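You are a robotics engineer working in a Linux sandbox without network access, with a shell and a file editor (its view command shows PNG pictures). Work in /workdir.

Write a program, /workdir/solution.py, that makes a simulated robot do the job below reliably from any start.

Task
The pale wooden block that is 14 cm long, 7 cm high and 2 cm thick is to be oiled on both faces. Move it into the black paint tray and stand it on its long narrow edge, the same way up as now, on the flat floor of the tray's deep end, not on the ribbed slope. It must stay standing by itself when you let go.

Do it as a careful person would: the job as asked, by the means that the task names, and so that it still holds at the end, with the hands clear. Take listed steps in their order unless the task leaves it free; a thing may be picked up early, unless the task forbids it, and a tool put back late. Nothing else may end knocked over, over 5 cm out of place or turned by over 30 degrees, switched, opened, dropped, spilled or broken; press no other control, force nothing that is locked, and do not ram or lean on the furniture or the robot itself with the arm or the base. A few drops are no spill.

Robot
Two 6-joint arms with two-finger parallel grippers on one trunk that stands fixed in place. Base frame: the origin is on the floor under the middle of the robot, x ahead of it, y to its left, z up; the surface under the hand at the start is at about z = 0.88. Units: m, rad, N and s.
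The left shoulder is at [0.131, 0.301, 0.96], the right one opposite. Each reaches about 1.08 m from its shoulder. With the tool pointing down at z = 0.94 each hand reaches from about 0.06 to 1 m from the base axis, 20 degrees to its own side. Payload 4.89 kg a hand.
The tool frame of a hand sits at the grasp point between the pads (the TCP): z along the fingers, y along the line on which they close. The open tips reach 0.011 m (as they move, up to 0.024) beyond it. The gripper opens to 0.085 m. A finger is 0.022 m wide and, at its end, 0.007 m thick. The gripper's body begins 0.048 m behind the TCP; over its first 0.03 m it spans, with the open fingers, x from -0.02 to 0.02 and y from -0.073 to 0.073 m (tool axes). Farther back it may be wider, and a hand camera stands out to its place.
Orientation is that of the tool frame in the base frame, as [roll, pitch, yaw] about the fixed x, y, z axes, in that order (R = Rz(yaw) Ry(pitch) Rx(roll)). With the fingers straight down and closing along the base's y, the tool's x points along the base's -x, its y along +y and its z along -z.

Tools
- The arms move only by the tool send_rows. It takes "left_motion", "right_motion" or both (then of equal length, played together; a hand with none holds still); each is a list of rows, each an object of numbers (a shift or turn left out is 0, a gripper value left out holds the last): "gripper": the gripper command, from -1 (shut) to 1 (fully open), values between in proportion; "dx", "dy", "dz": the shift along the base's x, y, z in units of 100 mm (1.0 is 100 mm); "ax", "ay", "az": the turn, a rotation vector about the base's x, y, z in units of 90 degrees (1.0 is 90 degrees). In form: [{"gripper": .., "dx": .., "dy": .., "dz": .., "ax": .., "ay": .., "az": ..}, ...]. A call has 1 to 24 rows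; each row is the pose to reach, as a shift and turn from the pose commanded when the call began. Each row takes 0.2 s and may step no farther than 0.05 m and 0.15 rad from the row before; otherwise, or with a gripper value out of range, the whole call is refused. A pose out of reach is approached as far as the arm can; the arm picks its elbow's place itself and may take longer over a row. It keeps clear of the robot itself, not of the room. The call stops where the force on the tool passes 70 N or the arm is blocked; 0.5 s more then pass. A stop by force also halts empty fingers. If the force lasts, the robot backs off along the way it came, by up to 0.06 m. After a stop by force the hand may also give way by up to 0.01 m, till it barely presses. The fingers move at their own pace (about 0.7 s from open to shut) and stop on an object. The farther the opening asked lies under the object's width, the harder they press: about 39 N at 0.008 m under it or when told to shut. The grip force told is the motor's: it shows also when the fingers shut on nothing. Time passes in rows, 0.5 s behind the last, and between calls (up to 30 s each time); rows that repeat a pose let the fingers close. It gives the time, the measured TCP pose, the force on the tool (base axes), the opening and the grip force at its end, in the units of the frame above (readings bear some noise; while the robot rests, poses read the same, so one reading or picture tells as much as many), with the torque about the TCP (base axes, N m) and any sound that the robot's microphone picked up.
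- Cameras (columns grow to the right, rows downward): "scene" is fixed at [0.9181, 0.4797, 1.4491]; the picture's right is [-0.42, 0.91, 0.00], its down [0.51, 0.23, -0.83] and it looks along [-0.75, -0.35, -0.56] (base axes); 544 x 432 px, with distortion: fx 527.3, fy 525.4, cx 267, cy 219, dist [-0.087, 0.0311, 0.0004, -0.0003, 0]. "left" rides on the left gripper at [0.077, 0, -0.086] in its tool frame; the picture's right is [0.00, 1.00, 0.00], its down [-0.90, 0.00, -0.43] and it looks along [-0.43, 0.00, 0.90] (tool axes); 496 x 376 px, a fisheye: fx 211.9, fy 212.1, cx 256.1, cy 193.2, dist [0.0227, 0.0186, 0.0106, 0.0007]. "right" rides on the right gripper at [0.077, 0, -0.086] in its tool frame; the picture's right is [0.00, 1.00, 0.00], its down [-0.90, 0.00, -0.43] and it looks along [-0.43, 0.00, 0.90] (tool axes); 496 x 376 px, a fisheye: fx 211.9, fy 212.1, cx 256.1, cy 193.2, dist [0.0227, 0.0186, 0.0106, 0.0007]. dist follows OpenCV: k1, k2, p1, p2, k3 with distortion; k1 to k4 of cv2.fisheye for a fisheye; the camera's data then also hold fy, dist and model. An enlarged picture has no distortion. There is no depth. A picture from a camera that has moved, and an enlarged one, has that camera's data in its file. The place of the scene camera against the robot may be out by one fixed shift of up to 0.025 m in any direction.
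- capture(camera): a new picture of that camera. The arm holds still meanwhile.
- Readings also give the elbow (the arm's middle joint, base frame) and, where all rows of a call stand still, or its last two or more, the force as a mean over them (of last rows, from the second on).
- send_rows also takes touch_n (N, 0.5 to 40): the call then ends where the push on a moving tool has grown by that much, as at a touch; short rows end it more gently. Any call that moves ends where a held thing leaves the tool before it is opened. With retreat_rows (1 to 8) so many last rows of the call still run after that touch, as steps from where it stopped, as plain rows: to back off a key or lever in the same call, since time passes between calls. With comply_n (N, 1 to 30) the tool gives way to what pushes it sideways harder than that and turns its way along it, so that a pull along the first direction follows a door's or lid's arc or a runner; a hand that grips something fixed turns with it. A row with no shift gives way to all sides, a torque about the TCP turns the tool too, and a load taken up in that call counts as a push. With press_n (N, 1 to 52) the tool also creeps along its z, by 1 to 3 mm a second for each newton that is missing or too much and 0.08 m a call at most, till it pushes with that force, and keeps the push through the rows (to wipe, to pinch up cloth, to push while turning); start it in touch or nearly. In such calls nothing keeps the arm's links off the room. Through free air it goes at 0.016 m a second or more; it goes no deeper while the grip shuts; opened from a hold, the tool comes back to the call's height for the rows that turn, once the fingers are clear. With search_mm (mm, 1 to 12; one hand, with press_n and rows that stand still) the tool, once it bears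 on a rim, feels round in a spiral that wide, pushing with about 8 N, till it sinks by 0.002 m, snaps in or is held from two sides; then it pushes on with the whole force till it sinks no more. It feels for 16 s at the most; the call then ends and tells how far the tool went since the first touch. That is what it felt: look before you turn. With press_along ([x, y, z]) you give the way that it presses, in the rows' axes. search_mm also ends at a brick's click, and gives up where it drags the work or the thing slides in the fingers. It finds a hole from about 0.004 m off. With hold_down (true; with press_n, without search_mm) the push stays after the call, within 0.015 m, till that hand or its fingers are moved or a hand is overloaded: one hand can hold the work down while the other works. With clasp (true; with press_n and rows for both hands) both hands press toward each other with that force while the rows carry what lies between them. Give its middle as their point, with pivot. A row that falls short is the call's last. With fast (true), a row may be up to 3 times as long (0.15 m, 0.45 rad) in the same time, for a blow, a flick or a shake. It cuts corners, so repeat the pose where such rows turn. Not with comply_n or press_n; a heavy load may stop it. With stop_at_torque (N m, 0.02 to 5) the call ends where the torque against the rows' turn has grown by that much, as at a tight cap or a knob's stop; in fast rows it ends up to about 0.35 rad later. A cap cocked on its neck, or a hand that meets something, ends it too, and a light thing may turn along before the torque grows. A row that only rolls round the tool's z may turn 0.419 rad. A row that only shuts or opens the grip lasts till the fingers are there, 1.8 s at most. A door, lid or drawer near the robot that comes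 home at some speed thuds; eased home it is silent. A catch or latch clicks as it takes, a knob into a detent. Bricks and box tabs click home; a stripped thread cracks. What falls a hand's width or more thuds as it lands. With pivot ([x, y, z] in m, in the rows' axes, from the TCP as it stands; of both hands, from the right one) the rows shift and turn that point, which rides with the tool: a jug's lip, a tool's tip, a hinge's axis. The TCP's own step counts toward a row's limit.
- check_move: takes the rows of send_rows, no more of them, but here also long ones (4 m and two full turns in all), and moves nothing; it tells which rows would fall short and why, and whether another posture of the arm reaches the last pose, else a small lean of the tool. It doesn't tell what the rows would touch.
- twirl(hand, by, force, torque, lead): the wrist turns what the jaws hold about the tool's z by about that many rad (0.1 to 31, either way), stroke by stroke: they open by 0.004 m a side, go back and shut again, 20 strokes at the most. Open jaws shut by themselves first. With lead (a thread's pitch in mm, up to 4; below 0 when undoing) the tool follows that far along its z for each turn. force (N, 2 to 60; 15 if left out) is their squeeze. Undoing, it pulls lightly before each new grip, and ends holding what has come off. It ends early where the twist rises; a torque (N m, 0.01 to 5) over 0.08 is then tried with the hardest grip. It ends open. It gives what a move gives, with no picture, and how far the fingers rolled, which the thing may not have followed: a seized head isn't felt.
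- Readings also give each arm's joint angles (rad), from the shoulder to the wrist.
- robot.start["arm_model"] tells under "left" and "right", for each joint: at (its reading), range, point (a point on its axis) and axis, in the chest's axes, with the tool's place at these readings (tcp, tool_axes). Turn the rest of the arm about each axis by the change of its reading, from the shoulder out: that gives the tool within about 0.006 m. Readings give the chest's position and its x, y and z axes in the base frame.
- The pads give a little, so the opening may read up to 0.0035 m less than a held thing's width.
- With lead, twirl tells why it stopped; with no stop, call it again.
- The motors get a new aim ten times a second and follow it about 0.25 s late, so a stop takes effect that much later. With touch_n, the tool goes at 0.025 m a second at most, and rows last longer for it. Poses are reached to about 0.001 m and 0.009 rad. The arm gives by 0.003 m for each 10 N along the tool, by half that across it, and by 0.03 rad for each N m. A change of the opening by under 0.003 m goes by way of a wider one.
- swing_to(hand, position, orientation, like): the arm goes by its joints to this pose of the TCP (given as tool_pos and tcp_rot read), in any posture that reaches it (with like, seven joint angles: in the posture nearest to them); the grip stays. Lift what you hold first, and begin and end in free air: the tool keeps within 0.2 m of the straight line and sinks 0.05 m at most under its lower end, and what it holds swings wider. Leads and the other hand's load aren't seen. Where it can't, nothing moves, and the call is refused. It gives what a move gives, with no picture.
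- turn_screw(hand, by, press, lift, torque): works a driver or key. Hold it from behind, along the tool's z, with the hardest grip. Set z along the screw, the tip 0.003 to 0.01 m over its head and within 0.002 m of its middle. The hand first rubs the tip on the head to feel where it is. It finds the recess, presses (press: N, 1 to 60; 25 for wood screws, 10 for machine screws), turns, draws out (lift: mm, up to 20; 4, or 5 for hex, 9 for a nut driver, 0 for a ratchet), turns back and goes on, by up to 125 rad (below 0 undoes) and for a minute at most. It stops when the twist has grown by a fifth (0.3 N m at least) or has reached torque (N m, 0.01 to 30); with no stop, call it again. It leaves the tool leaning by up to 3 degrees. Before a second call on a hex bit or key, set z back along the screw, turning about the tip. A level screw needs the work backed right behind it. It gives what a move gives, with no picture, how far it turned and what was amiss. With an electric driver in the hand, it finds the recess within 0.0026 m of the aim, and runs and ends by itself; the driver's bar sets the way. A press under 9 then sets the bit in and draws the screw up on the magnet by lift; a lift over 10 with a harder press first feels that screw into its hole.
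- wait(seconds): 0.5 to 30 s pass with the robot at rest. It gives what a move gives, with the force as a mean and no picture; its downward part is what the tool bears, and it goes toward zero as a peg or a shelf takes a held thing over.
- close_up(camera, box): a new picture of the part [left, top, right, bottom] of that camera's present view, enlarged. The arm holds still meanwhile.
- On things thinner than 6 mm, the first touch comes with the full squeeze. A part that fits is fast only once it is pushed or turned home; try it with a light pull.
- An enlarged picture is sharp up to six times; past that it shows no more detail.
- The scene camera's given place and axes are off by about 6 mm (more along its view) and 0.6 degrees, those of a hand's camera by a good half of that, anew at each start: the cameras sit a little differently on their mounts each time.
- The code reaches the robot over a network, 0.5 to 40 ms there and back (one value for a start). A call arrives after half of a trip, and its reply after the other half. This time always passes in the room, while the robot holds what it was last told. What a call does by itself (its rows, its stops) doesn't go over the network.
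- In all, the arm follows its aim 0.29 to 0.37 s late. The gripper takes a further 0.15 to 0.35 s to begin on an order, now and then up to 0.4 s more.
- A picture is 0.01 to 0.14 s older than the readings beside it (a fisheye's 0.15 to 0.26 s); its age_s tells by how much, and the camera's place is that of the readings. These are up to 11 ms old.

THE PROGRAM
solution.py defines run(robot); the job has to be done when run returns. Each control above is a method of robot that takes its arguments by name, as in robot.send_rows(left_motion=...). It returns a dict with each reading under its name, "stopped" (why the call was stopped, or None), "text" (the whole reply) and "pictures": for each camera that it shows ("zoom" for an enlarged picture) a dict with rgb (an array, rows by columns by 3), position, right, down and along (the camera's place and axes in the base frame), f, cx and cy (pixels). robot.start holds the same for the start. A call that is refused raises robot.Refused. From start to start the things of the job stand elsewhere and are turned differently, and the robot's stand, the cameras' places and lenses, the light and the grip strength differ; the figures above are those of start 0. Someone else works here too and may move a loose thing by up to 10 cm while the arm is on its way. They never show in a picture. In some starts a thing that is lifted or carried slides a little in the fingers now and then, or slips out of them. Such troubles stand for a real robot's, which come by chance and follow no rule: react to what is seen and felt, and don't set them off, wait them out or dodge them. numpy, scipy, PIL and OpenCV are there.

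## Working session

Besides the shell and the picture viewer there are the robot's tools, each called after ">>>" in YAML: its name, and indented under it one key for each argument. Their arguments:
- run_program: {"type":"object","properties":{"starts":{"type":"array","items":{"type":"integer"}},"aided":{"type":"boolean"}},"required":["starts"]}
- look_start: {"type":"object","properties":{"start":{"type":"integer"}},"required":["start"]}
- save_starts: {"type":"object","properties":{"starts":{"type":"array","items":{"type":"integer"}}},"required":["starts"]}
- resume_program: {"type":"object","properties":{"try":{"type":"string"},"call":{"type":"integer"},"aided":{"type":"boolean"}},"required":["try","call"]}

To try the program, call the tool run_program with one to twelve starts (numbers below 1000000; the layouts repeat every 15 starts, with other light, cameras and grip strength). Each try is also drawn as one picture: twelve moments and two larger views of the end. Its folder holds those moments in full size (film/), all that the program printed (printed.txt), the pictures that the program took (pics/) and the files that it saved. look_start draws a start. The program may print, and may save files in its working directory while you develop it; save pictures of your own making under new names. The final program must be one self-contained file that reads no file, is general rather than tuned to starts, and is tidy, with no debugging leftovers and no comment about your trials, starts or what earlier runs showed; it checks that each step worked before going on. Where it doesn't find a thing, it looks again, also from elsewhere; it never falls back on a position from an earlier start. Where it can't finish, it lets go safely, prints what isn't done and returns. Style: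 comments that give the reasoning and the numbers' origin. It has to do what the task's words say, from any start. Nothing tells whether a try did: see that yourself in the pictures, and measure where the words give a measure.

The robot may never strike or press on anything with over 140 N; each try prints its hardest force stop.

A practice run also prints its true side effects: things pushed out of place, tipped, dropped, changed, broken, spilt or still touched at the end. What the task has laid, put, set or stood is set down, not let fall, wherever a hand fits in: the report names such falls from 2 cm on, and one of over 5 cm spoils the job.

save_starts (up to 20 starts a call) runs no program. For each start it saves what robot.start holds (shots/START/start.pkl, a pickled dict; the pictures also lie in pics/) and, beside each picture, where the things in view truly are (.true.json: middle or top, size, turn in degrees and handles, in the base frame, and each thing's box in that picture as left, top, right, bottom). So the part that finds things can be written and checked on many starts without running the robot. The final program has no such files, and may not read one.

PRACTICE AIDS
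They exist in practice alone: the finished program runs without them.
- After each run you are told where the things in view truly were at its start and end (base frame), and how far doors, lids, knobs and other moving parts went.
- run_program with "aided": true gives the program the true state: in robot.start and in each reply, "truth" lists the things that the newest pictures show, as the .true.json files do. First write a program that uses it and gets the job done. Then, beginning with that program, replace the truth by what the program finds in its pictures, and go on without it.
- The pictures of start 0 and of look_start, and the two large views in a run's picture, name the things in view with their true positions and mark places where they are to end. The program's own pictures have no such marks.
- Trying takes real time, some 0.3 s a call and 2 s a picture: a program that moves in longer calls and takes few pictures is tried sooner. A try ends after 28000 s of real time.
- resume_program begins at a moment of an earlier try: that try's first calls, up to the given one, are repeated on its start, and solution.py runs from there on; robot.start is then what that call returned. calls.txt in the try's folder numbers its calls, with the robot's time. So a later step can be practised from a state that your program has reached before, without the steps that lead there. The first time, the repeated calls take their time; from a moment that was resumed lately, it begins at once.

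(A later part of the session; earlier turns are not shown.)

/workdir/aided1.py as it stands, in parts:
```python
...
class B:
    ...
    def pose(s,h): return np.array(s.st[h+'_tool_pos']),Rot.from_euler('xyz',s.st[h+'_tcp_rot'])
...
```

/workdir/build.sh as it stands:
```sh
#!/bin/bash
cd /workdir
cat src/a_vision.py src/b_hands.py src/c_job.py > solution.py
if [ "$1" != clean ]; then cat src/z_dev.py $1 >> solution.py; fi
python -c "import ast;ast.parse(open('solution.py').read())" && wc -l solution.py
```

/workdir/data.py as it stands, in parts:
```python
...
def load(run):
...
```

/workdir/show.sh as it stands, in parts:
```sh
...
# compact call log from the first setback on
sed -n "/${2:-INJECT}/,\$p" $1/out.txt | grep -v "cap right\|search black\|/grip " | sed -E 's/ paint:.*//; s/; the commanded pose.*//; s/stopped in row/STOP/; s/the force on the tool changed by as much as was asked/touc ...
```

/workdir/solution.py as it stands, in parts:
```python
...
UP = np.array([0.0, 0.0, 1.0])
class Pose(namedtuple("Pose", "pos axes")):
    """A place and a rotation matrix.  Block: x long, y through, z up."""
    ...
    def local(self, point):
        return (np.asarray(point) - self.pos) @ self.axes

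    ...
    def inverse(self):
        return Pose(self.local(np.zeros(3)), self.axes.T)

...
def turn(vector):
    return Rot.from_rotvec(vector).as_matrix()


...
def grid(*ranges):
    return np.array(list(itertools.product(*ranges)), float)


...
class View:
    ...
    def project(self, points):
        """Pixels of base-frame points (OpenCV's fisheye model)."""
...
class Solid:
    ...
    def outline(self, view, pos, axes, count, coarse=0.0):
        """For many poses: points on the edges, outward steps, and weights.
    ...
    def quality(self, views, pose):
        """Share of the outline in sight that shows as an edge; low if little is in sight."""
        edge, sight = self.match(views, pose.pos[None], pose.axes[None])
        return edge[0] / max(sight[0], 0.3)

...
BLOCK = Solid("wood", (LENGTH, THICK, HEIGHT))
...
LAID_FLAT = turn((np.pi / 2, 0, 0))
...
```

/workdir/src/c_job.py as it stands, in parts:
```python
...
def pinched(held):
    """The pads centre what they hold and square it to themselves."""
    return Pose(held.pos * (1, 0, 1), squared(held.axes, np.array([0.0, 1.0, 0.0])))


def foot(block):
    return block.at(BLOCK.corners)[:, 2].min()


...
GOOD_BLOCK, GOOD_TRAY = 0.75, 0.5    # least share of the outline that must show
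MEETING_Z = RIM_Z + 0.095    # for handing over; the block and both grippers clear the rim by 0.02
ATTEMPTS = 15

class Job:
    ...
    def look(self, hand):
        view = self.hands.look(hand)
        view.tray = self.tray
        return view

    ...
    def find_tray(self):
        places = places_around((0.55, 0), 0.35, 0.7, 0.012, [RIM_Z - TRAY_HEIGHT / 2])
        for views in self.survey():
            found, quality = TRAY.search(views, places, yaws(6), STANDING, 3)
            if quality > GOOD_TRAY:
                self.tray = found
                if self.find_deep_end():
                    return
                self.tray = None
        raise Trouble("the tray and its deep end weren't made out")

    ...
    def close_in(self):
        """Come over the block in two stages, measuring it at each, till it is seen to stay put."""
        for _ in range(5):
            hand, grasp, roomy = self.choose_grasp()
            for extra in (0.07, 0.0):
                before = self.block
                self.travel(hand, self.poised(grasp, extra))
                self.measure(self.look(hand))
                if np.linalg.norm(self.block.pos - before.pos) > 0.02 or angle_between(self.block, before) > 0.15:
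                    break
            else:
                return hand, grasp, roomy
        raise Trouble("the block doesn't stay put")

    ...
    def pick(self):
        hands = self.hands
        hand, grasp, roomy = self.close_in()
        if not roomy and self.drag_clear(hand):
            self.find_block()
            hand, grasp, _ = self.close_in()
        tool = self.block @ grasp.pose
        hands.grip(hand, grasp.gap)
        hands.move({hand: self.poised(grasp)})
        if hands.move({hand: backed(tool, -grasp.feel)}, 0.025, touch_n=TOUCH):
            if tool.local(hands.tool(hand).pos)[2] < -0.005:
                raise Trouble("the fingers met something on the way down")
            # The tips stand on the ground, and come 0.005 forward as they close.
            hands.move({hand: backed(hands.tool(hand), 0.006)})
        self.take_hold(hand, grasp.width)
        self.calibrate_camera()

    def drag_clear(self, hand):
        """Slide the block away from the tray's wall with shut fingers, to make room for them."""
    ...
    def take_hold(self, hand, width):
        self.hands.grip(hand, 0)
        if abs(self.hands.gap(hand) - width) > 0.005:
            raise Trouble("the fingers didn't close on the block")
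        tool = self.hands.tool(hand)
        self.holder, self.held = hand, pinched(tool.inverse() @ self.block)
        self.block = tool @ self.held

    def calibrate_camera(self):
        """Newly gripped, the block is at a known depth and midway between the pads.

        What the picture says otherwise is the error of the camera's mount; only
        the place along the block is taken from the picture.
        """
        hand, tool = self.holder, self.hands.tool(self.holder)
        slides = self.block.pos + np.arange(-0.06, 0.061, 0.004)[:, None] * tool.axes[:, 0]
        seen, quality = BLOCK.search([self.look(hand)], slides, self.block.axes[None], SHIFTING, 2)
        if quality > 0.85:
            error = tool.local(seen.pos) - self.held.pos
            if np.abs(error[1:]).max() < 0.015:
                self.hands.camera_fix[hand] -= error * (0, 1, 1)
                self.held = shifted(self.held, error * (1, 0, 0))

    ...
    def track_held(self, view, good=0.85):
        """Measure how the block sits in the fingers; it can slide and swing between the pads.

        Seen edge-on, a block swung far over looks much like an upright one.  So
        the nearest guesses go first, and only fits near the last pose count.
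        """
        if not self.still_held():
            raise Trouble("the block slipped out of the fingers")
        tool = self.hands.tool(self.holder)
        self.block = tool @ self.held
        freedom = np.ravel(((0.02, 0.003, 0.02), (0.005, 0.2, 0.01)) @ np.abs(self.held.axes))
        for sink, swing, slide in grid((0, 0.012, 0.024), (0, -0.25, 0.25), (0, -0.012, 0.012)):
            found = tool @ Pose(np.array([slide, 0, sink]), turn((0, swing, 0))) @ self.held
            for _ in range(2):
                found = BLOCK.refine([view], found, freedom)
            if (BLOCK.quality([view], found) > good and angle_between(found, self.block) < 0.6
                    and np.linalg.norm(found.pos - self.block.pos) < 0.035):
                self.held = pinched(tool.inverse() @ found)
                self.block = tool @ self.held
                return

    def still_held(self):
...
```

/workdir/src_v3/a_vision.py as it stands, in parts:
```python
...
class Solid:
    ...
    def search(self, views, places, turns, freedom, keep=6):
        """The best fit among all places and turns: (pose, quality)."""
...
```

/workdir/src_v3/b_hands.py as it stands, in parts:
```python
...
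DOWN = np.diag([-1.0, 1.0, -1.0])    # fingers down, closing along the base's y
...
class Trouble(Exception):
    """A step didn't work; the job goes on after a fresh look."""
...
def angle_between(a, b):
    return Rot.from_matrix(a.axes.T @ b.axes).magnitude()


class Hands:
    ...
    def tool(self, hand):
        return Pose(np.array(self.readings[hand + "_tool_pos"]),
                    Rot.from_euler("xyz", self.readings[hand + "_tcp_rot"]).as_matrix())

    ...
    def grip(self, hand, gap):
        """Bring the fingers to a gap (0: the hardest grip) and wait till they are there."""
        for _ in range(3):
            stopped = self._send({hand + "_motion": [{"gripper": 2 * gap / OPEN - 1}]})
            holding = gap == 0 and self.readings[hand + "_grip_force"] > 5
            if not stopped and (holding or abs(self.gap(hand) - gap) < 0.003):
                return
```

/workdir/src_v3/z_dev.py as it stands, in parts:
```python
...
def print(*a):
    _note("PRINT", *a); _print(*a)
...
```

```bash
cd /workdir && cat > t23.py <<'EOF'
# true slides of the block in the fingers between pictures
import pickle,glob,numpy as np,re
from scipy.spatial.transform import Rotation as R
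n=0;sl=0
for d in sorted(glob.glob('runs/0*')):
    try: L=pickle.load(open(d+'/log.pkl','rb'))
    except Exception: continue
    rd={};prev=None;out=[];moves=[]
    for tag,rep in L:
        rd.update(rep)
        t=rep.get('truth')
        if 'left the tool' in str(rep.get('stopped')): out.append('OUT@'+tag.split('/')[-2]); prev=None
        if 'pictures' not in rep or not rep['pictures'] or not t:
            if tag.endswith('move'): moves.append(tag.split('/')[-2])
            continue
        th=[x for x in (t['things'] if isinstance(t,dict) else t) if x['name']=='maple offcut']
        hs=[h for h in('left','right') if 0.015<rd[h+'_finger_gap']<0.022 and rd[h+'_grip_force']>5]
        if not th or not hs: 
            if not hs: prev=None
            continue
        h=hs[0]; A=R.from_euler('xyz',rd[h+'_tcp_rot']).as_matrix()
        loc=(np.array(th[0]['centre'])-rd[h+'_tool_pos'])@A
        if prev is not None and prev[0]==h and np.linalg.norm(loc-prev[1])>0.005:
            out.append(f"{(loc-prev[1])[0]*1000:.0f},{(loc-prev[1])[2]*1000:.0f}(z{loc[2]*1000:.0f},t{th[0].get('tilt')})@{moves[-1] if moves else ''}")
        prev=(h,loc);moves=[]
    n+=1
    if out: print(d[5:],' '.join(out))
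print(n)
EOF
python t23.py
```

```text
Traceback (most recent call last):
  File "/workdir/t23.py", line 12, in <module>
    if 'left the tool' in str(rep.get('stopped')): out.append('OUT@'+tag.split('/')[-2]); prev=None
                                                                     ~~~~~~~~~~~~~~^^^^
IndexError: list index out of range
```

```bash
cd /workdir && sed -i "s/tag.split('\/')\[-2\]/('x\/'+tag).split('\/')[-2]/g" t23.py && python t23.py
```

```text
003_start12 OUT@x
003_start13 OUT@x
008_start13 0,5(z13,t3)@travel
009_start100 OUT@travel
009_start108 -1,19(z26,t0)@lift OUT@travel OUT@travel
011_start123 OUT@lift
011_start124 OUT@lift
011_start130 OUT@lift
012_start141 -0,24(z31,t0)@lift OUT@travel OUT@lift
013_start150 OUT@travel OUT@lift OUT@lift OUT@lift
013_start156 OUT@travel OUT@lift OUT@travel
014_start165 -0,6(z14,t1)@travel
014_start170 OUT@travel
014_start172 OUT@lift
015_start173 OUT@travel OUT@lift
015_start177 OUT@travel OUT@travel 2,5(z12,t170)@travel
016_start179 OUT@travel
017_start183 0,26(z32,t0)@lift OUT@travel
017_start184 OUT@travel OUT@lift
017_start185 0,5(z13,t1)@travel
017_start186 -1,30(z38,t0)@lift 2,14(z52,t0)@lift OUT@x OUT@travel
017_start187 -0,7(z14,t0)@lift 0,6(z13,t0)@set_down
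018_start183 OUT@lift
018_start190 -1,5(z13,t0)@travel
018_start192 OUT@lift
018_start194 OUT@travel -2,43(z49,t1)@lift OUT@park -0,18(z25,t0)@lift
018_start195 OUT@lift
018_start197 0,17(z24,t0)@lift
91
```

```bash
cd /workdir && python - <<'EOF'
p='src/c_job.py'; s=open(p).read()
def rep(a,b):
    global s
    assert s.count(a)==1,(a,s.count(a)); s=s.replace(a,b)
rep("""        Seen edge-on, a block swung far over looks much like an upright one.  So
        the nearest guesses go first, and only fits near the last pose count.
""","""        Seen edge-on, a block swung far over looks much like an upright one.  So the
        nearest guesses go first, and only fits near the last pose count, or up to
        0.055 deeper, where the fingertips end.  Returns whether there was one.
""")
rep("grid((0, 0.012, 0.024), (0, -0.25, 0.25), (0, -0.012, 0.012))","grid((0, 0.012, 0.024, 0.04), (0, -0.25, 0.25), (0, -0.012, 0.012))")
rep("""            if (BLOCK.quality([view], found) > good and angle_between(found, self.block) < 0.6
                    and np.linalg.norm(found.pos - self.block.pos) < 0.035):
                self.held = pinched(tool.inverse() @ found)
                self.block = tool @ self.held
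                return
""","""            slid = tool.local(found.pos) - self.held.pos
            if (BLOCK.quality([view], found) > good and angle_between(found, self.block) < 0.6
                    and abs(slid[0]) < 0.035 and -0.03 < slid[2] < 0.055):
                self.held = pinched(tool.inverse() @ found)
                self.block = tool @ self.held
                return True
        return False
""")
rep("""        self.hands.grip(hand, 0)
        if abs(self.hands.gap(hand) - width) > 0.005:
            raise Trouble("the fingers didn't close on the block")
""","""        \"\"\"Close in two steps: fingers that shut on nothing run their tips into the bench.\"\"\"
        for gap in (width - 0.012, 0):
            self.hands.grip(hand, gap)
            if abs(self.hands.gap(hand) - width) > 0.005:
                raise Trouble("the fingers didn't close on the block")
""")
open(p,'w').write(s)
p='src/b_hands.py'; s=open(p).read()
rep("""holding = gap == 0 and self.readings""","""holding = gap < self.gap(hand) and self.readings""")
open(p,'w').write(s)
EOF
./build.sh clean; cat > t24.py <<'EOF'
# offline: track_held on every logged picture of a top-gripped block
import pickle,glob,sys,numpy as np
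from solution import *
class R: pass
N=0;fail=[];errs=[]
for d in sorted(glob.glob('runs/01*')+glob.glob('runs/009*'))[int(sys.argv[1])::2]:
    L=pickle.load(open(d+'/log.pkl','rb'))
    r=R(); r.start=L[0][1]; job=Job(r); H=job.hands; tray=None
    for i,(tag,rep) in enumerate(L[1:],1):
        H.readings.update(rep)
        if not rep.get('pictures') or not rep.get('truth') or 'look' not in tag: continue
        cam=[k for k in rep['pictures']][0]
        t=rep['truth']; T={x['name']:x for x in (t['things'] if isinstance(t,dict) else t) if 'top' not in x}
        r.capture=lambda camera,rep=rep: rep
        if H.cast[cam] is None: H.look(cam)
        if 'paint tray' in T:
            x=T['paint tray']; job.tray=Pose(np.array(x['centre']),turn(np.radians(x['yaw'])*UP))
        if 'maple offcut' not in T or not 0.015<H.gap(cam)<0.022 or H.readings[cam+'_grip_force']<5: continue
        x=T['maple offcut']; tool=H.tool(cam); true=tool.local(x['centre'])
        if 'calibrate' in tag:
            job.holder=None
            if abs(true[2]-0.007)<0.022 and abs(true[0])<0.045:
                job.holder=cam; job.held=Pose(true*(1,0,1),DOWN); job.block=tool@job.held
                if x.get('tilt',0)>3 and tool.axes[2,2]<-0.99: job.holder=None; continue
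                job.calibrate_camera()
            continue
        if job.holder!=cam or 'check_result' in tag: continue
        ok=job.track_held(job.look(cam)); N+=1
        e=(job.held.pos-true)*1000; errs.append(e)
        if not ok or abs(e[2])>7 or abs(e[0])>8: print(d[5:],i,tag,ok,np.round(e),np.round(true*1000),x.get('tilt'),np.round(job.held.axes[:,2],2))
print(N,np.round(np.std(errs,axis=0),1))
EOF
(python t24.py 0 > /tmp/a0 2>&1 & python t24.py 1 > /tmp/a1 2>&1; wait); cat /tmp/a0 /tmp/a1
```

```text
1092 solution.py
013_start160 83 place/set_down/look/look True [ 0. -0. -9.] [-24.   0.   7.] 0 [-0.  0. -1.]
014_start171 29 place/look/look False [-5. -0.  1.] [6. 0. 8.] 0 [ 0. -0. -1.]
017_start187 47 place/lift/look/look False [ 0. -0.  0.] [-0.  0.  7.] 0 [ 0.  0. -1.]
018_start183 100 place/look/look True [75.  0. -2.] [26. -0.  7.] 0 [-0.05  0.   -1.  ]
018_start183 103 place/look/look True [75. -0. -2.] [26.  0.  7.] 1 [-0.02 -0.   -1.  ]
018_start183 106 place/set_down/look/look True [75.  0. -4.] [26. -0.  6.] 0 [-0.05  0.   -1.  ]
122 [12.   0.3  1.8]
014_start172 80 place/look/look True [49. -0.  1.] [28.  0.  8.] 1 [-0.02  0.   -1.  ]
014_start172 83 place/look/look True [31.  1.  1.] [27. -1.  9.] 2 [-0.02 -0.   -1.  ]
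014_start172 86 place/set_down/look/look True [32.  0. -0.] [27. -0.  8.] 0 [-0.05 -0.   -1.  ]
015_start174 82 place/look/look True [  4.  -0. -11.] [-24.   0.   7.] 1 [-0.05  0.   -1.  ]
015_start174 85 place/set_down/look/look True [  5.  -0. -11.] [-24.   0.   7.] 1 [-0.05  0.   -1.  ]
015_start176 70 place/set_down/look/look False [-0.  0. -1.] [-27.  -0.   7.] 0 [ 0.03 -0.   -1.  ]
018_start197 92 place/set_down/look/look False [ 2. -0. -1.] [-29.   0.   8.] 0 [-0.05 -0.   -1.  ]
114 [6.7 0.3 2.1]
```

```bash
cd /workdir && for d in 018_start183 014_start172; do grep -v "tq \|grain" runs/$d/out.txt | tail -32 | grep "search wood\|held \|cap right\|take_hold" | sed -E 's/ paint:.*//; s/([0-9]\.[0-9]{3})[0-9]/\1/g' | cut -c1-150; done; ls runs/018_start183/pics | grep png | tail -9 | tr '\n' ' '
```

```text
90   cap right maple:[0.495, 0.32, 1.04],0.0,t45
      held [-0.036, 0.0, 0.008] up [0.0, -1.0, -0.0] block [0.496, 0.319, 1.039] yaw -0.3 up [-0.0, -0.71, 0.71]
93 231.5 hand_over/take_hold/grip r[0.521, 0.315, 1.044] F[-1.2, -0.6, 0.1] g0.019
97   cap right maple:[0.496, 0.32, 1.039],0.0,t45
      search wood [0.488, 0.325, 1.031] yaw -0.3 up [-0.0, -0.7, 0.71] q 0.88 0.0s
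100   cap right maple:[0.685, -0.089, 1.005],-87.0,t0
      held [0.025, 0.0, 0.006] up [-0.034, 0.0, -0.999] block [0.685, -0.089, 1.004] yaw -86.6 up [0.0, -0.03, 1.0]
103   cap right maple:[0.681, -0.086, 0.937],-87.0,t1
      held [0.026, 0.0, 0.007] up [-0.046, 0.0, -0.999] block [0.680, -0.085, 0.937] yaw -86.6 up [0.0, -0.02, 1.0]
106   cap right maple:[0.682, -0.085, 0.919],-86.0,t0
      held [0.025, 0.0, 0.005] up [-0.062, 0.0, -0.998] block [0.682, -0.085, 0.919] yaw -86.5 up [0.0, -0.03, 1.0]
110   cap right maple:[0.681, -0.086, 0.919],-87.0,t0
      held [-0.041, 0.0, 0.007] up [0.0, -1.0, 0.0] block [0.520, -0.000, 1.080] yaw 179.2 up [0.0, -0.7, 0.71]
74 135.1 hand_over/take_hold/grip r[0.545, -0.005, 1.084] F[-0.3, -1.5, -0.7] g0.019
78   cap right maple:[0.518, 0.001, 1.079],0.0,t45
      search wood [0.512, 0.001, 1.074] yaw 179.4 up [0.0, -0.7, 0.71] q 0.84 0.0s
80   cap right maple:[0.49, -0.165, 1.003],-61.0,t1
      held [0.030, -0.0, 0.014] up [-0.021, -0.0, -1.0] block [0.488, -0.162, 0.996] yaw 119.2 up [0.01, -0.01, 1.0]
83   cap right maple:[0.491, -0.165, 0.944],-61.0,t2
      held [0.031, -0.0, 0.015] up [-0.034, -0.0, -0.999] block [0.489, -0.161, 0.937] yaw 119.2 up [0.01, -0.01, 1.0]
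86   cap right maple:[0.492, -0.165, 0.919],-61.0,t0
      held [0.031, -0.0, 0.014] up [-0.086, -0.0, -0.996] block [0.490, -0.161, 0.912] yaw 119.2 up [0.03, -0.05, 1.0]
90   cap right maple:[0.492, -0.165, 0.919],-61.0,t0
108_right.png 116_right.png 119_right.png 120_left.png 123_right.png 124_left.png 126_right.png 130_right.png 131_left.png 
```

```bash
cd /workdir && cat > t25.py <<'EOF'
# offline: calibrate_camera on every logged picture; merit of the slides
import pickle,glob,sys,numpy as np
from solution import *
class R: pass
ims=[];n=0
for d in sorted(glob.glob('runs/01*')+glob.glob('runs/009*')):
    L=pickle.load(open(d+'/log.pkl','rb'))
    r=R(); r.start=L[0][1]; job=Job(r); H=job.hands
    for i,(tag,rep) in enumerate(L[1:],1):
        H.readings.update(rep)
        if not rep.get('pictures') or not rep.get('truth') or 'look' not in tag: continue
        cam=[k for k in rep['pictures']][0]
        r.capture=lambda camera,rep=rep: rep
        if H.cast[cam] is None: H.look(cam)
        if 'calibrate' not in tag: continue
        t=rep['truth']; T={x['name']:x for x in (t['things'] if isinstance(t,dict) else t) if 'top' not in x}
        if 'paint tray' in T:
            x=T['paint tray']; job.tray=Pose(np.array(x['centre']),turn(np.radians(x['yaw'])*UP))
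        if 'maple offcut' not in T: continue
        x=T['maple offcut']; tool=H.tool(cam); true=tool.local(x['centre'])
        job.holder=cam; H.camera_fix[cam]=np.zeros(3)
        job.held=Pose(true*(1,0,1),DOWN if H.gap(cam)<0.03 else (LAID_FLAT.T@DOWN).T); job.block=tool@job.held
        job.calibrate_camera(); n+=1
        e=(job.held.pos-true)[0]*1000
        if abs(e)>8:
            print(d[5:],i,tag,round(e),np.round(true*1000),H.gap(cam),np.round(H.camera_fix[cam]*1000))
            v=job.look(cam); im=v.picture['rgb'].copy()
            for pose,c in((job.block,(0,255,0)),(tool@job.held,(255,0,0))):
                P,_,w=BLOCK.outline(v,pose.pos[None],pose.axes[None],24)
                for q in v.project(P[0][w[0]>0]): cv2.circle(im,tuple(int(a) for a in q),1,c,-1)
            im[~v.seen]//=2
            ims.append(im)
print(n)
if ims: cv2.imwrite('pics/cal.png',np.hstack(ims[:3])[...,::-1])
EOF
python t25.py
```

```text
014_start168 22 pick/calibrate_camera/look/look -16 [59. -0. 10.] 0.0192 [0. 1. 4.]
014_start170 93 hand_over/calibrate_camera/look/look -14 [23.  0.  8.] 0.0192 [ 0.  2. -5.]
014_start172 78 hand_over/calibrate_camera/look/look 60 [28. -0.  8.] 0.0193 [ 0.  3. -4.]
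018_start183 97 hand_over/calibrate_camera/look/look 60 [26. -0.  7.] 0.0186 [ 0.  1. -9.]
143
```

View /workdir/pics/cal.png

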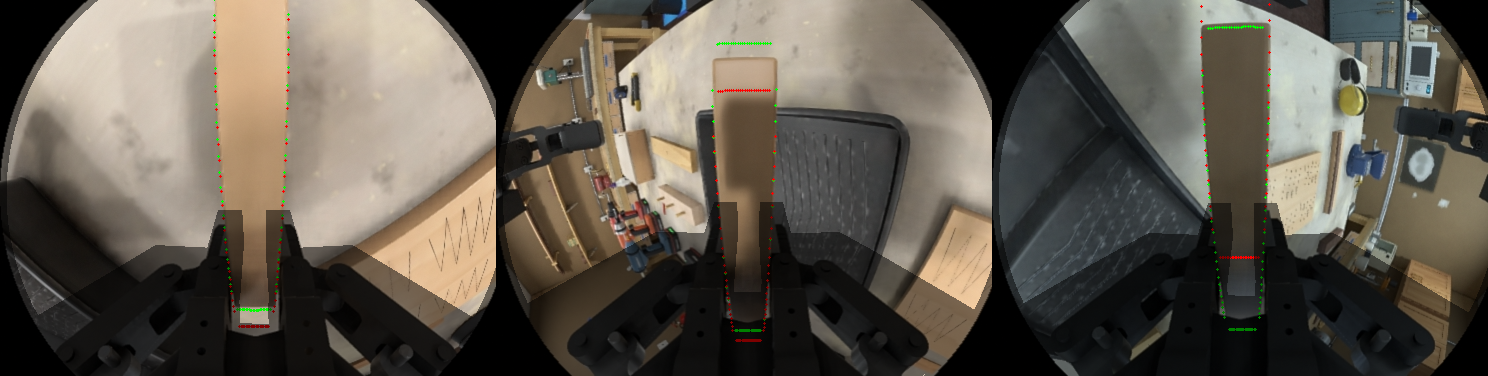

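```bash
cd /workdir && python - <<'EOF'
p='src/c_job.py'; s=open(p).read()
def rep(a,b):
    global s
    assert s.count(a)==1,(a,s.count(a)); s=s.replace(a,b)
rep("""where the fingertips end.  Returns whether there was one.
""","""where the fingertips end.
""")
rep("""                self.block = tool @ self.held
                return True
        return False

    def still_held""","""                self.block = tool @ self.held
                return

    def still_held""")
rep("""        self.take_hold(hand, grasp.width)
        self.calibrate_camera()
""","""        self.take_hold(hand, grasp.width)
        # Somebody may have slid it lengthwise since the last look.
        self.calibrate_camera(np.arange(-0.06, 0.061, 0.004))
""")
rep("""    def calibrate_camera(self):""","""    def calibrate_camera(self, slides=(0.0,)):""")
rep("""        slides = self.block.pos + np.arange(-0.06, 0.061, 0.004)[:, None] * tool.axes[:, 0]
        seen, quality = BLOCK.search([self.look(hand)], slides, self""","""        places = self.block.pos + np.outer(slides, tool.axes[:, 0])
        seen, quality = BLOCK.search([self.look(hand)], places, self""")
open(p,'w').write(s)

p='src/a_vision.py'; s=open(p).read()
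s='''"""Stand the maple block on its long edge on the flat floor of the paint tray's deep end.

Both things are found by fitting their outlines to the hand cameras' pictures, and the
ribs tell the tray's slope from its deep end.  One hand grips the block from above,
carries it just over the rim and lets go only when it is felt to bear on the floor.
Each step is checked; after a slip or a miss the job goes on from a fresh look.  A block
that has fallen flat is brought upright by handing it from one hand to the other.
"""

'''+s
open(p,'w').write(s)
EOF
./build.sh clean; sed -i 's/job.calibrate_camera(); n+=1/job.calibrate_camera(*([] if "hand_over" in tag else [np.arange(-0.06,0.061,0.004)])); n+=1/' t25.py; python t25.py; python -m pyflakes solution.py 2>&1 | head; awk 'length>120' solution.py | wc -l; awk '{print length}' solution.py | sort -n | tail -3; ./build.sh dev_topple2.py; sed -i 's/; s\/\\\/move\/\/'"'"'/; s\/\\\/move\/\/; s\/ stops so far.*[0-9] N\/\/'"'"'/' show.sh; cat show.sh | tail -1 | cut -c1-400
```

```text
1101 solution.py
014_start168 22 pick/calibrate_camera/look/look -16 [59. -0. 10.] 0.0192 [0. 1. 4.]
143
python3.13: No module named pyflakes
0
117
117
119
1205 solution.py
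sed -n "/${2:-INJECT}/,\$p" $1/out.txt | grep -v "cap right\|search black\|/grip " | sed -E 's/ paint:.*//; s/; the commanded pose.*//; s/stopped in row/STOP/; s/the force on the tool changed by as much as was asked/touch/; s/ r\[.*g0.08[0-9]*( |$)/ /; s/([0-9]\.[0-9]{3})[0-9]/\1/g; s/find_block\///; s/\/move//; s/ stops so far.*[0-9] N//' | cut -c1-190
```

>>> run_program:
  starts: [194,195,196,198,199,186]
  aided: true

```text
start 194: the program ran to its end; ended at 85 s after 61 calls; force stops 0; side effects: none; picture: runs/019_start194/film.png
truly, at the start (base frame, m): maple offcut middle [0.337, 0.386, 0.915], turned -34.0 degrees; paint tray top [0.565, -0.141, 0.884], turned 161.0 degrees; paint tray middle [0.465, -0.107, 0.912], turned 161.0 degrees; panel with scribe moulding middle [0.67, 0.62, 0.893], turned -179.0 degrees; ear defenders middle [0.37, 0.65, 0.921], turned 90.0 degrees; maple end panel middle [0.67, 0.32, 0.889], turned 88.0 degrees; corner glue block middle [0.85, -0.062, 0.895], turned 95.0 degrees; brad nailer safety tip middle [0.918, 0.102, 1.084], slid to -0.0 (shut 0.0, open 0.006); cedar shim middle [0.85, 0.2, 0.884], turned 94.0 degrees; bench vise jaw middle [0.67, 0.908, 0.963], slid to 0.0 (shut 0.0, open 0.032); dowel 3 middle [0.777, -0.4, 0.93], slid to 0.0 (shut -0.001, open 0.015)
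truly, at the end (base frame, m): maple offcut middle [0.563, -0.138, 0.919], turned -108.0 degrees; paint tray top [0.565, -0.141, 0.884], turned 161.0 degrees; paint tray middle [0.465, -0.107, 0.912], turned 161.0 degrees; corner glue block middle [0.85, -0.062, 0.895], turned 95.0 degrees; drawer bottom screw 4 middle [0.56, -0.797, 0.975], slid to 0.0 (shut -0.001, open 0.019); hanging cleat middle [0.61, -0.5, 0.889], turned 87.0 degrees; dowel 3 middle [0.777, -0.4, 0.93], slid to 0.0 (shut -0.001, open 0.015); spring clamp middle [0.382, -0.82, 0.892], turned 160.0 degrees; dowel 1 middle [0.783, -0.56, 0.93], slid to 0.0 (shut -0.001, open 0.015); dowel 2 middle [0.78, -0.48, 0.93], slid to 0.0 (shut -0.001, open 0.015); dowelled rail middle [0.78, -0.48, 0.899], turned 92.0 degrees; brad nailer safety tip middle [0.918, 0.102, 1.084], slid to -0.0 (shut 0.0, open 0.006)
truly, parts that move: brad nailer safety tip slides from 0 (shut) to 6 (open) mm: -0 at the start, -0 to -0 on the way, -0 at the end; bench vise jaw slides from 0 (shut) to 32 (open) mm: 0 at the start, 0 to 0 on the way, 0 at the end; dowel 3 slides from -1 (shut) to 15 (open) mm: 0 at the start, 0 to 0 on the way, 0 at the end; drawer bottom screw 4 slides from -1 (shut) to 19 (open) mm: 0 at the start, 0 to 0 on the way, 0 at the end; dowel 1 slides from -1 (shut) to 15 (open) mm: 0 at the start, 0 to 0 on the way, 0 at the end; dowel 2 slides from -1 (shut) to 15 (open) mm: 0 at the start, 0 to 0 on the way, 0 at the end; drawer bottom screw 3 slides from -1 (shut) to 19 (open) mm: 0 at the start, 0 to 0 on the way, 0 at the end
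Setback: laid over on purpose.
Done: the block stands on the floor of the tray's deep end.
TRUTH maple:[0.563, -0.138, 0.919],-108.0,t0 paint:[0.465, -0.107, 0.912],161.0,t0

start 195: the program ran to its end; ended at 112 s after 81 calls; force stops 0; side effects: none; picture: runs/019_start195/film.png
truly, at the start (base frame, m): maple offcut middle [0.385, 0.424, 0.915], turned 165.0 degrees; paint tray top [0.439, 0.042, 0.884], turned -94.0 degrees; ear defenders middle [0.42, 0.65, 0.921], turned 90.0 degrees; paint tray middle [0.432, -0.063, 0.912], turned -94.0 degrees; panel with scribe moulding middle [0.72, 0.62, 0.893], turned -179.0 degrees; maple end panel middle [0.72, 0.32, 0.889], turned 88.0 degrees
truly, at the end (base frame, m): maple offcut middle [0.438, 0.039, 0.919], turned 176.0 degrees; paint tray top [0.439, 0.042, 0.884], turned -94.0 degrees; paint tray middle [0.432, -0.063, 0.912], turned -94.0 degrees; hanging cleat middle [0.66, -0.5, 0.889], turned 87.0 degrees; drawer bottom screw 4 middle [0.61, -0.797, 0.975], slid to 0.0 (shut -0.001, open 0.019); maple end panel middle [0.72, 0.32, 0.889], turned 88.0 degrees
truly, parts that move: drawer bottom screw 4 slides from -1 (shut) to 19 (open) mm: 0 at the start, 0 to 0 on the way, 0 at the end
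Setback: laid over on purpose.
Setback: the block slipped out of the fingers.
Done: the block stands on the floor of the tray's deep end.
TRUTH maple:[0.438, 0.039, 0.919],176.0,t0 paint:[0.432, -0.063, 0.912],-94.0,t0

start 196: the program ran to its end; ended at 217 s after 104 calls; force stops 0; side effects: none; picture: runs/019_start196/film.png
truly, at the start (base frame, m): maple offcut middle [0.51, 0.253, 0.915], turned 137.0 degrees; paint tray top [0.458, -0.077, 0.884], turned 9.0 degrees; maple end panel middle [0.72, 0.32, 0.889], turned 88.0 degrees; paint tray middle [0.562, -0.061, 0.912], turned 9.0 degrees; ear defenders middle [0.42, 0.65, 0.921], turned 90.0 degrees; panel with scribe moulding middle [0.72, 0.62, 0.893], turned -179.0 degrees; dowel 3 middle [0.827, -0.4, 0.93], slid to 0.0 (shut -0.001, open 0.015); corner glue block middle [0.9, -0.185, 0.895], turned 95.0 degrees; hanging cleat middle [0.66, -0.5, 0.889], turned 87.0 degrees; cedar shim middle [0.9, 0.2, 0.884], turned 94.0 degrees; dowel 2 middle [0.83, -0.48, 0.93], slid to 0.0 (shut -0.001, open 0.015); dowelled rail middle [0.83, -0.48, 0.899], turned 92.0 degrees
truly, at the end (base frame, m): maple offcut middle [0.458, -0.077, 0.919], turned -82.0 degrees; paint tray top [0.458, -0.077, 0.884], turned 9.0 degrees; paint tray middle [0.562, -0.061, 0.912], turned 9.0 degrees; maple end panel middle [0.72, 0.32, 0.889], turned 88.0 degrees; ear defenders middle [0.42, 0.65, 0.921], turned 90.0 degrees; panel with scribe moulding middle [0.72, 0.62, 0.893], turned -179.0 degrees
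truly, parts that move: dowel 3 slides from -1 (shut) to 15 (open) mm: 0 at the start, 0 to 0 on the way, 0 at the end; dowel 2 slides from -1 (shut) to 15 (open) mm: 0 at the start, 0 to 0 on the way, 0 at the end; brad nailer safety tip slides from 0 (shut) to 6 (open) mm: -0 at the start, -0 to -0 on the way, -0 at the end; drawer bottom screw 4 slides from -1 (shut) to 19 (open) mm: 0 at the start, 0 to 0 on the way, 0 at the end; dowel 1 slides from -1 (shut) to 15 (open) mm: 0 at the start, 0 to 0 on the way, 0 at the end
Setback: laid over on purpose.
FLIPPED guess
Setback: the block slipped out of the fingers.
Done: the block stands on the floor of the tray's deep end.
TRUTH maple:[0.458, -0.077, 0.919],-82.0,t0 paint:[0.562, -0.061, 0.912],9.0,t0

start 198: the program ran to its end; ended at 334 s after 141 calls; force stops 0; side effects: none; picture: runs/019_start198/film.png
truly, at the start (base frame, m): maple offcut middle [0.544, 0.23, 0.915], turned -35.0 degrees; paint tray top [0.684, -0.08, 0.884], turned -176.0 degrees; maple end panel middle [0.77, 0.32, 0.889], turned 88.0 degrees; paint tray middle [0.579, -0.087, 0.912], turned -176.0 degrees; panel with scribe moulding middle [0.77, 0.62, 0.893], turned -179.0 degrees; ear defenders middle [0.47, 0.65, 0.921], turned 90.0 degrees; cedar shim middle [0.95, 0.2, 0.884], turned 94.0 degrees; brad nailer safety tip middle [1.018, 0.102, 1.084], slid to -0.0 (shut 0.0, open 0.006)
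truly, at the end (base frame, m): maple offcut middle [0.68, -0.075, 0.919], turned -86.0 degrees; paint tray top [0.684, -0.08, 0.884], turned -176.0 degrees; paint tray middle [0.579, -0.087, 0.912], turned -176.0 degrees; corner glue block middle [0.95, -0.066, 0.895], turned 95.0 degrees; maple end panel middle [0.77, 0.32, 0.889], turned 88.0 degrees; brad nailer safety tip middle [1.018, 0.102, 1.084], slid to -0.0 (shut 0.0, open 0.006); cedar shim middle [0.95, 0.2, 0.884], turned 94.0 degrees; ear defenders middle [0.47, 0.65, 0.921], turned 90.0 degrees; hanging cleat middle [0.71, -0.5, 0.889], turned 87.0 degrees; battery charger cord middle [1.103, -0.172, 0.931]
truly, parts that move: brad nailer safety tip slides from 0 (shut) to 6 (open) mm: -0 at the start, -0 to -0 on the way, -0 at the end; drawer bottom screw 4 slides from -1 (shut) to 19 (open) mm: 0 at the start, 0 to 0 on the way, 0 at the end; dowel 2 slides from -1 (shut) to 15 (open) mm: 0 at the start, 0 to 0 on the way, 0 at the end; dowel 1 slides from -1 (shut) to 15 (open) mm: 0 at the start, 0 to 0 on the way, 0 at the end; dowel 3 slides from -1 (shut) to 15 (open) mm: 0 at the start, 0 to 0 on the way, 0 at the end; brad nailer trigger slides from 0 (shut) to 8 (open) mm: -0 at the start, -0 to -0 on the way, -0 at the end
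Setback: laid over on purpose.
FLIPPED guess
Setback: the block slipped out of the fingers.
Setback: the block slipped out of the fingers.
Setback: the block slipped out of the fingers.
Done: the block stands on the floor of the tray's deep end.
TRUTH maple:[0.68, -0.075, 0.919],-86.0,t0 paint:[0.579, -0.087, 0.912],-176.0,t0

start 199: the program ran to its end; ended at 400 s after 259 calls; force stops 0; side effects: none; picture: runs/019_start199/film.png
truly, at the start (base frame, m): maple offcut middle [0.439, 0.2, 0.915], turned 109.0 degrees; paint tray top [0.381, -0.048, 0.884], turned -11.0 degrees; paint tray middle [0.484, -0.069, 0.912], turned -11.0 degrees; maple end panel middle [0.72, 0.32, 0.889], turned 88.0 degrees; ear defenders middle [0.42, 0.65, 0.921], turned 90.0 degrees; panel with scribe moulding middle [0.72, 0.62, 0.893], turned -179.0 degrees
truly, at the end (base frame, m): maple offcut middle [0.375, -0.039, 0.919], turned 79.0 degrees; paint tray top [0.381, -0.048, 0.884], turned -11.0 degrees; paint tray middle [0.484, -0.069, 0.912], turned -11.0 degrees; ear defenders middle [0.42, 0.65, 0.921], turned 90.0 degrees; maple end panel middle [0.72, 0.32, 0.889], turned 88.0 degrees
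truly, parts that move: drawer bottom screw 4 slides from -1 (shut) to 19 (open) mm: 0 at the start, 0 to 0 on the way, 0 at the end; dowel 2 slides from -1 (shut) to 15 (open) mm: 0 at the start, 0 to 0 on the way, 0 at the end; dowel 3 slides from -1 (shut) to 15 (open) mm: 0 at the start, 0 to 0 on the way, 0 at the end
Setback: laid over on purpose.
FLIPPED guess
Setback: the tray isn't where it was.
Setback: the block slipped out of the fingers.
Setback: the tray isn't where it was.
Setback: the block slipped out of the fingers.
Setback: the tray isn't where it was.
Setback: the tray isn't where it was.
Done: the block stands on the floor of the tray's deep end.
TRUTH maple:[0.375, -0.039, 0.919],79.0,t0 paint:[0.484, -0.069, 0.912],-11.0,t0

start 186: the program ran to its end; ended at 639 s after 289 calls; force stops 0; side effects: none; picture: runs/019_start186/film.png
truly, at the start (base frame, m): maple offcut middle [0.414, 0.326, 0.915], turned -163.0 degrees; paint tray top [0.433, -0.013, 0.884], turned -65.0 degrees; ear defenders middle [0.42, 0.65, 0.921], turned 90.0 degrees; dowel 3 middle [0.827, -0.4, 0.93], slid to 0.0 (shut -0.001, open 0.015); panel with scribe moulding middle [0.72, 0.62, 0.893], turned -179.0 degrees; hanging cleat middle [0.66, -0.5, 0.889], turned 87.0 degrees; paint tray middle [0.477, -0.109, 0.912], turned -65.0 degrees; dowelled rail middle [0.83, -0.48, 0.899], turned 92.0 degrees; corner glue block middle [0.9, -0.177, 0.895], turned 95.0 degrees; maple end panel middle [0.72, 0.32, 0.889], turned 88.0 degrees; dowel 1 middle [0.833, -0.56, 0.93], slid to 0.0 (shut -0.001, open 0.015); bench vise jaw middle [0.72, 0.907, 0.963], slid to 0.0 (shut 0.0, open 0.032); battery charger cord middle [1.053, -0.172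, 0.931]
truly, at the end (base frame, m): maple offcut middle [0.433, -0.016, 0.919], turned 25.0 degrees; paint tray top [0.433, -0.013, 0.884], turned -65.0 degrees; paint tray middle [0.477, -0.109, 0.912], turned -65.0 degrees; ear defenders middle [0.42, 0.65, 0.921], turned 90.0 degrees; maple end panel middle [0.72, 0.32, 0.889], turned 88.0 degrees; panel with scribe moulding middle [0.72, 0.62, 0.893], turned -179.0 degrees
truly, parts that move: dowel 3 slides from -1 (shut) to 15 (open) mm: 0 at the start, 0 to 0 on the way, 0 at the end; dowel 1 slides from -1 (shut) to 15 (open) mm: 0 at the start, 0 to 0 on the way, 0 at the end; bench vise jaw slides from 0 (shut) to 32 (open) mm: 0 at the start, 0 to 0 on the way, 0 at the end; drawer bottom screw 4 slides from -1 (shut) to 19 (open) mm: 0 at the start, 0 to 0 on the way, 0 at the end; dowel 2 slides from -1 (shut) to 15 (open) mm: 0 at the start, 0 to 0 on the way, 0 at the end; bench vise handle turns from 0 (shut) to 1440 (open) degrees: 0 at the start, 0 to 0 on the way, 0 at the end; brad nailer safety tip slides from 0 (shut) to 6 (open) mm: -0 at the start, -0 to -0 on the way, -0 at the end; orbital sander switch turns from 0 (shut) to 50 (open) degrees: -0 at the start, -0 to -0 on the way, -0 at the end
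Setback: laid over on purpose.
FLIPPED guess
Setback: the fingers didn't close on the block.
Setback: the block slipped out of the fingers.
Setback: the block slipped out of the fingers.
Setback: the block slipped out of the fingers.
Setback: the block slipped out of the fingers.
Setback: the block slipped out of the fingers.
Setback: the block slipped out of the fingers.
Setback: the block slipped out of the fingers.
Setback: the block slipped out of the fingers.
Done: the block stands on the floor of the tray's deep end.
TRUTH maple:[0.433, -0.016, 0.919],25.0,t0 paint:[0.477, -0.109, 0.912],-65.0,t0
```

```bash
cd /workdir && grep -n "search black\|PRINT\|place/\(travel/\)\?move" runs/019_start199/out.txt | sed -E 's/ F\[[^]]*\]//g; s/([0-9]\.[0-9]{3})[0-9]/\1/g; s/ up \[[^]]*\]//' | cut -c1-130 | head -40; echo; grep "left the tool\|take_hold\|lift/move" runs/019_start186/out.txt | sed -E 's/ F\[[^]]*\]//g; s/([0-9]\.[0-9]{3})[0-9]/\1/g; s/; the comm.*//' | grep -v take_hold | cut -c1-150
```

```text
4:      search black [0.478, -0.063, 0.912] yaw -11.4 q 0.78 0.8s
8:      search black [0.479, -0.063, 0.912] yaw -11.4 q 0.75 0.5s
41:PRINT Setback: laid over on purpose.
97:66 113.2 place/travel/move l[0.480, 0.400, 1.199] g0.085 r[0.386, -0.016, 1.010] g0.018
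98:67 114.0 place/travel/move l[0.479, 0.401, 1.200] g0.085 r[0.385, -0.019, 1.01] g0.018
103:      search black [0.487, -0.065, 0.912] yaw -11.5 q 0.6 0.3s
104:70 118.7 place/move r[0.392, -0.020, 0.939] g0.018
109:      search black [0.479, -0.060, 0.912] yaw -11.0 q 0.5 0.1s
110:PRINT Setback: the tray isn't where it was.
123:      search black [0.478, -0.063, 0.912] yaw -11.3 q 0.81 1.1s
127:      search black [0.479, -0.063, 0.912] yaw -11.4 q 0.74 0.6s
153:PRINT Setback: the block slipped out of the fingers.
161:      search black [0.479, -0.067, 0.912] yaw -11.4 q 0.85 0.2s
181:122 195.8 place/travel/move l[0.479, 0.374, 1.199] g0.085 r[0.378, -0.044, 1.013] g0.019
186:      search black [0.480, -0.064, 0.912] yaw -11.1 q 0.56 0.3s
187:125 200.1 place/move r[0.380, -0.044, 0.95] g0.019
192:      search black [0.477, -0.063, 0.912] yaw -11.8 q 0.48 0.2s
193:PRINT Setback: the tray isn't where it was.
206:      search black [0.477, -0.067, 0.912] yaw -11.4 q 0.8 1.2s
210:      search black [0.478, -0.067, 0.912] yaw -11.6 q 0.74 0.6s
232:PRINT Setback: the block slipped out of the fingers.
263:177 277.9 place/travel/move l[0.478, 0.373, 1.200] g0.085 r[0.377, -0.047, 1.042] g0.018
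268:      search black [0.477, -0.063, 0.912] yaw -11.2 q 0.6 0.3s
269:180 282.4 place/move r[0.376, -0.042, 0.975] g0.018
274:      search black [0.478, -0.061, 0.912] yaw -11.0 q 0.49 0.3s
275:PRINT Setback: the tray isn't where it was.
288:      search black [0.477, -0.068, 0.912] yaw -11.3 q 0.77 1.1s
292:      search black [0.478, -0.067, 0.912] yaw -11.6 q 0.74 0.7s
317:212 331.4 place/travel/move l[0.478, 0.373, 1.200] g0.085 r[0.377, -0.045, 1.013] g0.019
322:      search black [0.478, -0.061, 0.912] yaw -10.9 q 0.59 0.2s
323:215 335.8 place/move r[0.377, -0.041, 0.943] g0.019
328:      search black [0.477, -0.065, 0.912] yaw -12.1 q 0.5 0.2s
329:PRINT Setback: the tray isn't where it was.
342:      search black [0.477, -0.066, 0.912] yaw -11.4 q 0.8 1.3s
346:      search black [0.477, -0.066, 0.912] yaw -11.6 q 0.75 0.6s
371:247 386.0 place/travel/move l[0.477, 0.374, 1.201] g0.085 r[0.377, -0.045, 1.013] g0.018
376:      search black [0.475, -0.061, 0.912] yaw -11.1 q 0.61 0.3s
377:250 390.5 place/move r[0.375, -0.041, 0.945] g0.018
382:      search black [0.476, -0.063, 0.912] yaw -12.3 q 0.51 0.3s
392:      search black [0.475, -0.061, 0.912] yaw -11.1 q 0.58 0.2s

24 30.0 lift/move l[0.411, 0.327, 0.952] g0.019
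70 124.2 hand_over/lift/move l[0.450, 0.268, 0.987] g0.070
72 128.3 hand_over/travel/move l[0.485, 0.276, 1.015] g0.0 r[0.473, -0.526, 1.200] g0.085 heard: thud stopped in row 18 (left hand): the held thing le
93 193.1 hand_over/lift/move l[0.472, 0.265, 0.987] g0.069
110 223.3 place/travel/move l[0.522, 0.393, 1.149] g0.085 r[0.459, 0.204, 1.035] g0.0 heard: thud stopped in row 10 (right hand): the held thing left 
131 286.7 hand_over/lift/move l[0.448, 0.345, 0.986] g0.069
133 291.3 hand_over/travel/move l[0.438, 0.346, 1.046] g0.0 r[0.475, -0.526, 1.200] g0.085 heard: thud stopped in row 10 (left hand): the held thing l
154 352.8 hand_over/lift/move l[0.437, 0.253, 0.986] g0.0 stopped in row 9 (left hand): the held thing left the tool
175 413.3 hand_over/lift/move l[0.416, 0.240, 0.963] g0.0 stopped in row 8 (left hand): the held thing left the tool
196 459.8 hand_over/lift/move l[0.415, 0.241, 0.971] g0.000 stopped in row 9 (left hand): the held thing left the tool
217 508.4 hand_over/lift/move l[0.414, 0.241, 0.985] g0.0 stopped in row 9 (left hand): the held thing left the tool
238 550.5 hand_over/lift/move l[0.404, 0.242, 0.987] g0.000 stopped in row 9 (left hand): the held thing left the tool
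259 594.8 hand_over/lift/move l[0.404, 0.240, 0.985] g0.070
261 596.3 hand_over/lift/move l[0.404, 0.239, 0.996] g0.070
```

```bash
cd /workdir && cat > t26.py <<'EOF'
import glob,re,numpy as np
rows=[]
for f in sorted(glob.glob('runs/01[1-9]*/out.txt')+glob.glob('runs/009*/out.txt')):
    T=None
    for l in open(f):
        m=re.search(r'paint:\[([^]]*)\],([-\d.]+)',l)
        if m: T=np.array(eval('['+m[1]+']')),float(m[2])
        m=re.search(r'search black \[([^]]*)\] yaw ([-\d.]+).* q ([\d.]+)',l)
        if m and T:
            p=np.array(eval('['+m[1]+']')); e=np.linalg.norm((p-T[0])[:2])*1000; a=abs((float(m[2])-T[1]+90)%180-90)
            rows.append((float(m[3]),e,a,f[5:-8]))
        elif 'search black None' in l: rows.append((0,999,0,f[5:-8]))
good=[r for r in rows if r[1]<15 and r[2]<5]; bad=[r for r in rows if r not in good]
print(len(good),np.percentile([r[0] for r in good],[0,1,5,25,50]), np.percentile([r[1] for r in good],[50,95,100]))
print([(r[0],round(r[1]),r[3]) for r in sorted(good)[:14]])
print([(r[0],round(r[1]),round(r[2]),r[3]) for r in sorted(bad)])
EOF
python t26.py
```

```text
390 [0.48   0.5089 0.6045 0.71   0.77  ] [ 4.1321903  10.82277636 14.48481964]
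[(0.48, 8, '019_start199'), (0.49, 9, '019_start199'), (0.5, 8, '019_start199'), (0.5, 10, '019_start199'), (0.51, 9, '019_start199'), (0.53, 9, '018_start192'), (0.56, 6, '019_start199'), (0.56, 7, '017_start184'), (0.56, 12, '013_start160'), (0.57, 2, '017_start188'), (0.57, 8, '012_start135'), (0.58, 12, '019_start199'), (0.59, 3, '019_start194'), (0.59, 4, '015_start175')]
[(0.28, 118, 4, '018_start194'), (0.39, 44, 90, '013_start150'), (0.56, 15, 2, '009_start102'), (0.64, 21, 0, '009_start106'), (0.67, 32, 89, '015_start177'), (0.72, 19, 2, '019_start194'), (0.76, 19, 2, '014_start166'), (0.86, 16, 1, '009_start108'), (0.9, 16, 0, '015_start177')]
```

```bash
cd /workdir && python - <<'EOF'
p='src/c_job.py'; s=open(p).read()
def rep(a,b):
    global s
    assert s.count(a)==1,(a,s.count(a)); s=s.replace(a,b)
rep("""        if quality > GOOD_TRAY:
            self.tray = found
            for view in views:
                view.tray = found
        return quality > GOOD_TRAY
""","""        # The dark floor and the arm can take half the outline; less confirms an unmoved tray.
        if quality < 0.3 or (quality < GOOD_TRAY and moved(self.tray, found)):
            return False
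        self.tray = found
        for view in views:
            view.tray = found
        return True
""")
rep("""                if np.linalg.norm(self.block.pos - before.pos) > 0.02 or angle_between(self.block, before) > 0.15:
""","""                if moved(before, self.block):
""")
rep("""def foot(block):""","""def moved(before, after):
    \"\"\"Whether two fits differ by more than the cameras' errors explain.\"\"\"
    return np.linalg.norm(after.pos - before.pos) > 0.02 or angle_between(before, after) > 0.15


def foot(block):""")
rep("ATTEMPTS = 15","ATTEMPTS = 25")
open(p,'w').write(s)
EOF
./build.sh clean && python - <<'EOF'
# unused names
import ast,re
s=open('/workdir/solution.py').read(); t=ast.parse(s)
names=set()
for n in ast.walk(t):
    if isinstance(n,(ast.FunctionDef,ast.ClassDef)): names.add(n.name)
    if isinstance(n,ast.Name) and isinstance(n.ctx,ast.Store): names.add(n.id)
    if isinstance(n,ast.Attribute) and isinstance(n.ctx,ast.Store): names.add(n.attr)
    if isinstance(n,ast.arg): names.add(n.arg)
print([n for n in names if len(re.findall(r'\b'+n+r'\b',s))<2])
print(re.findall(r'.*(?:truth|pickle|open\(|start \d|trial).*',s))
EOF
```

```text
1108 solution.py
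['__matmul__']
[]
```

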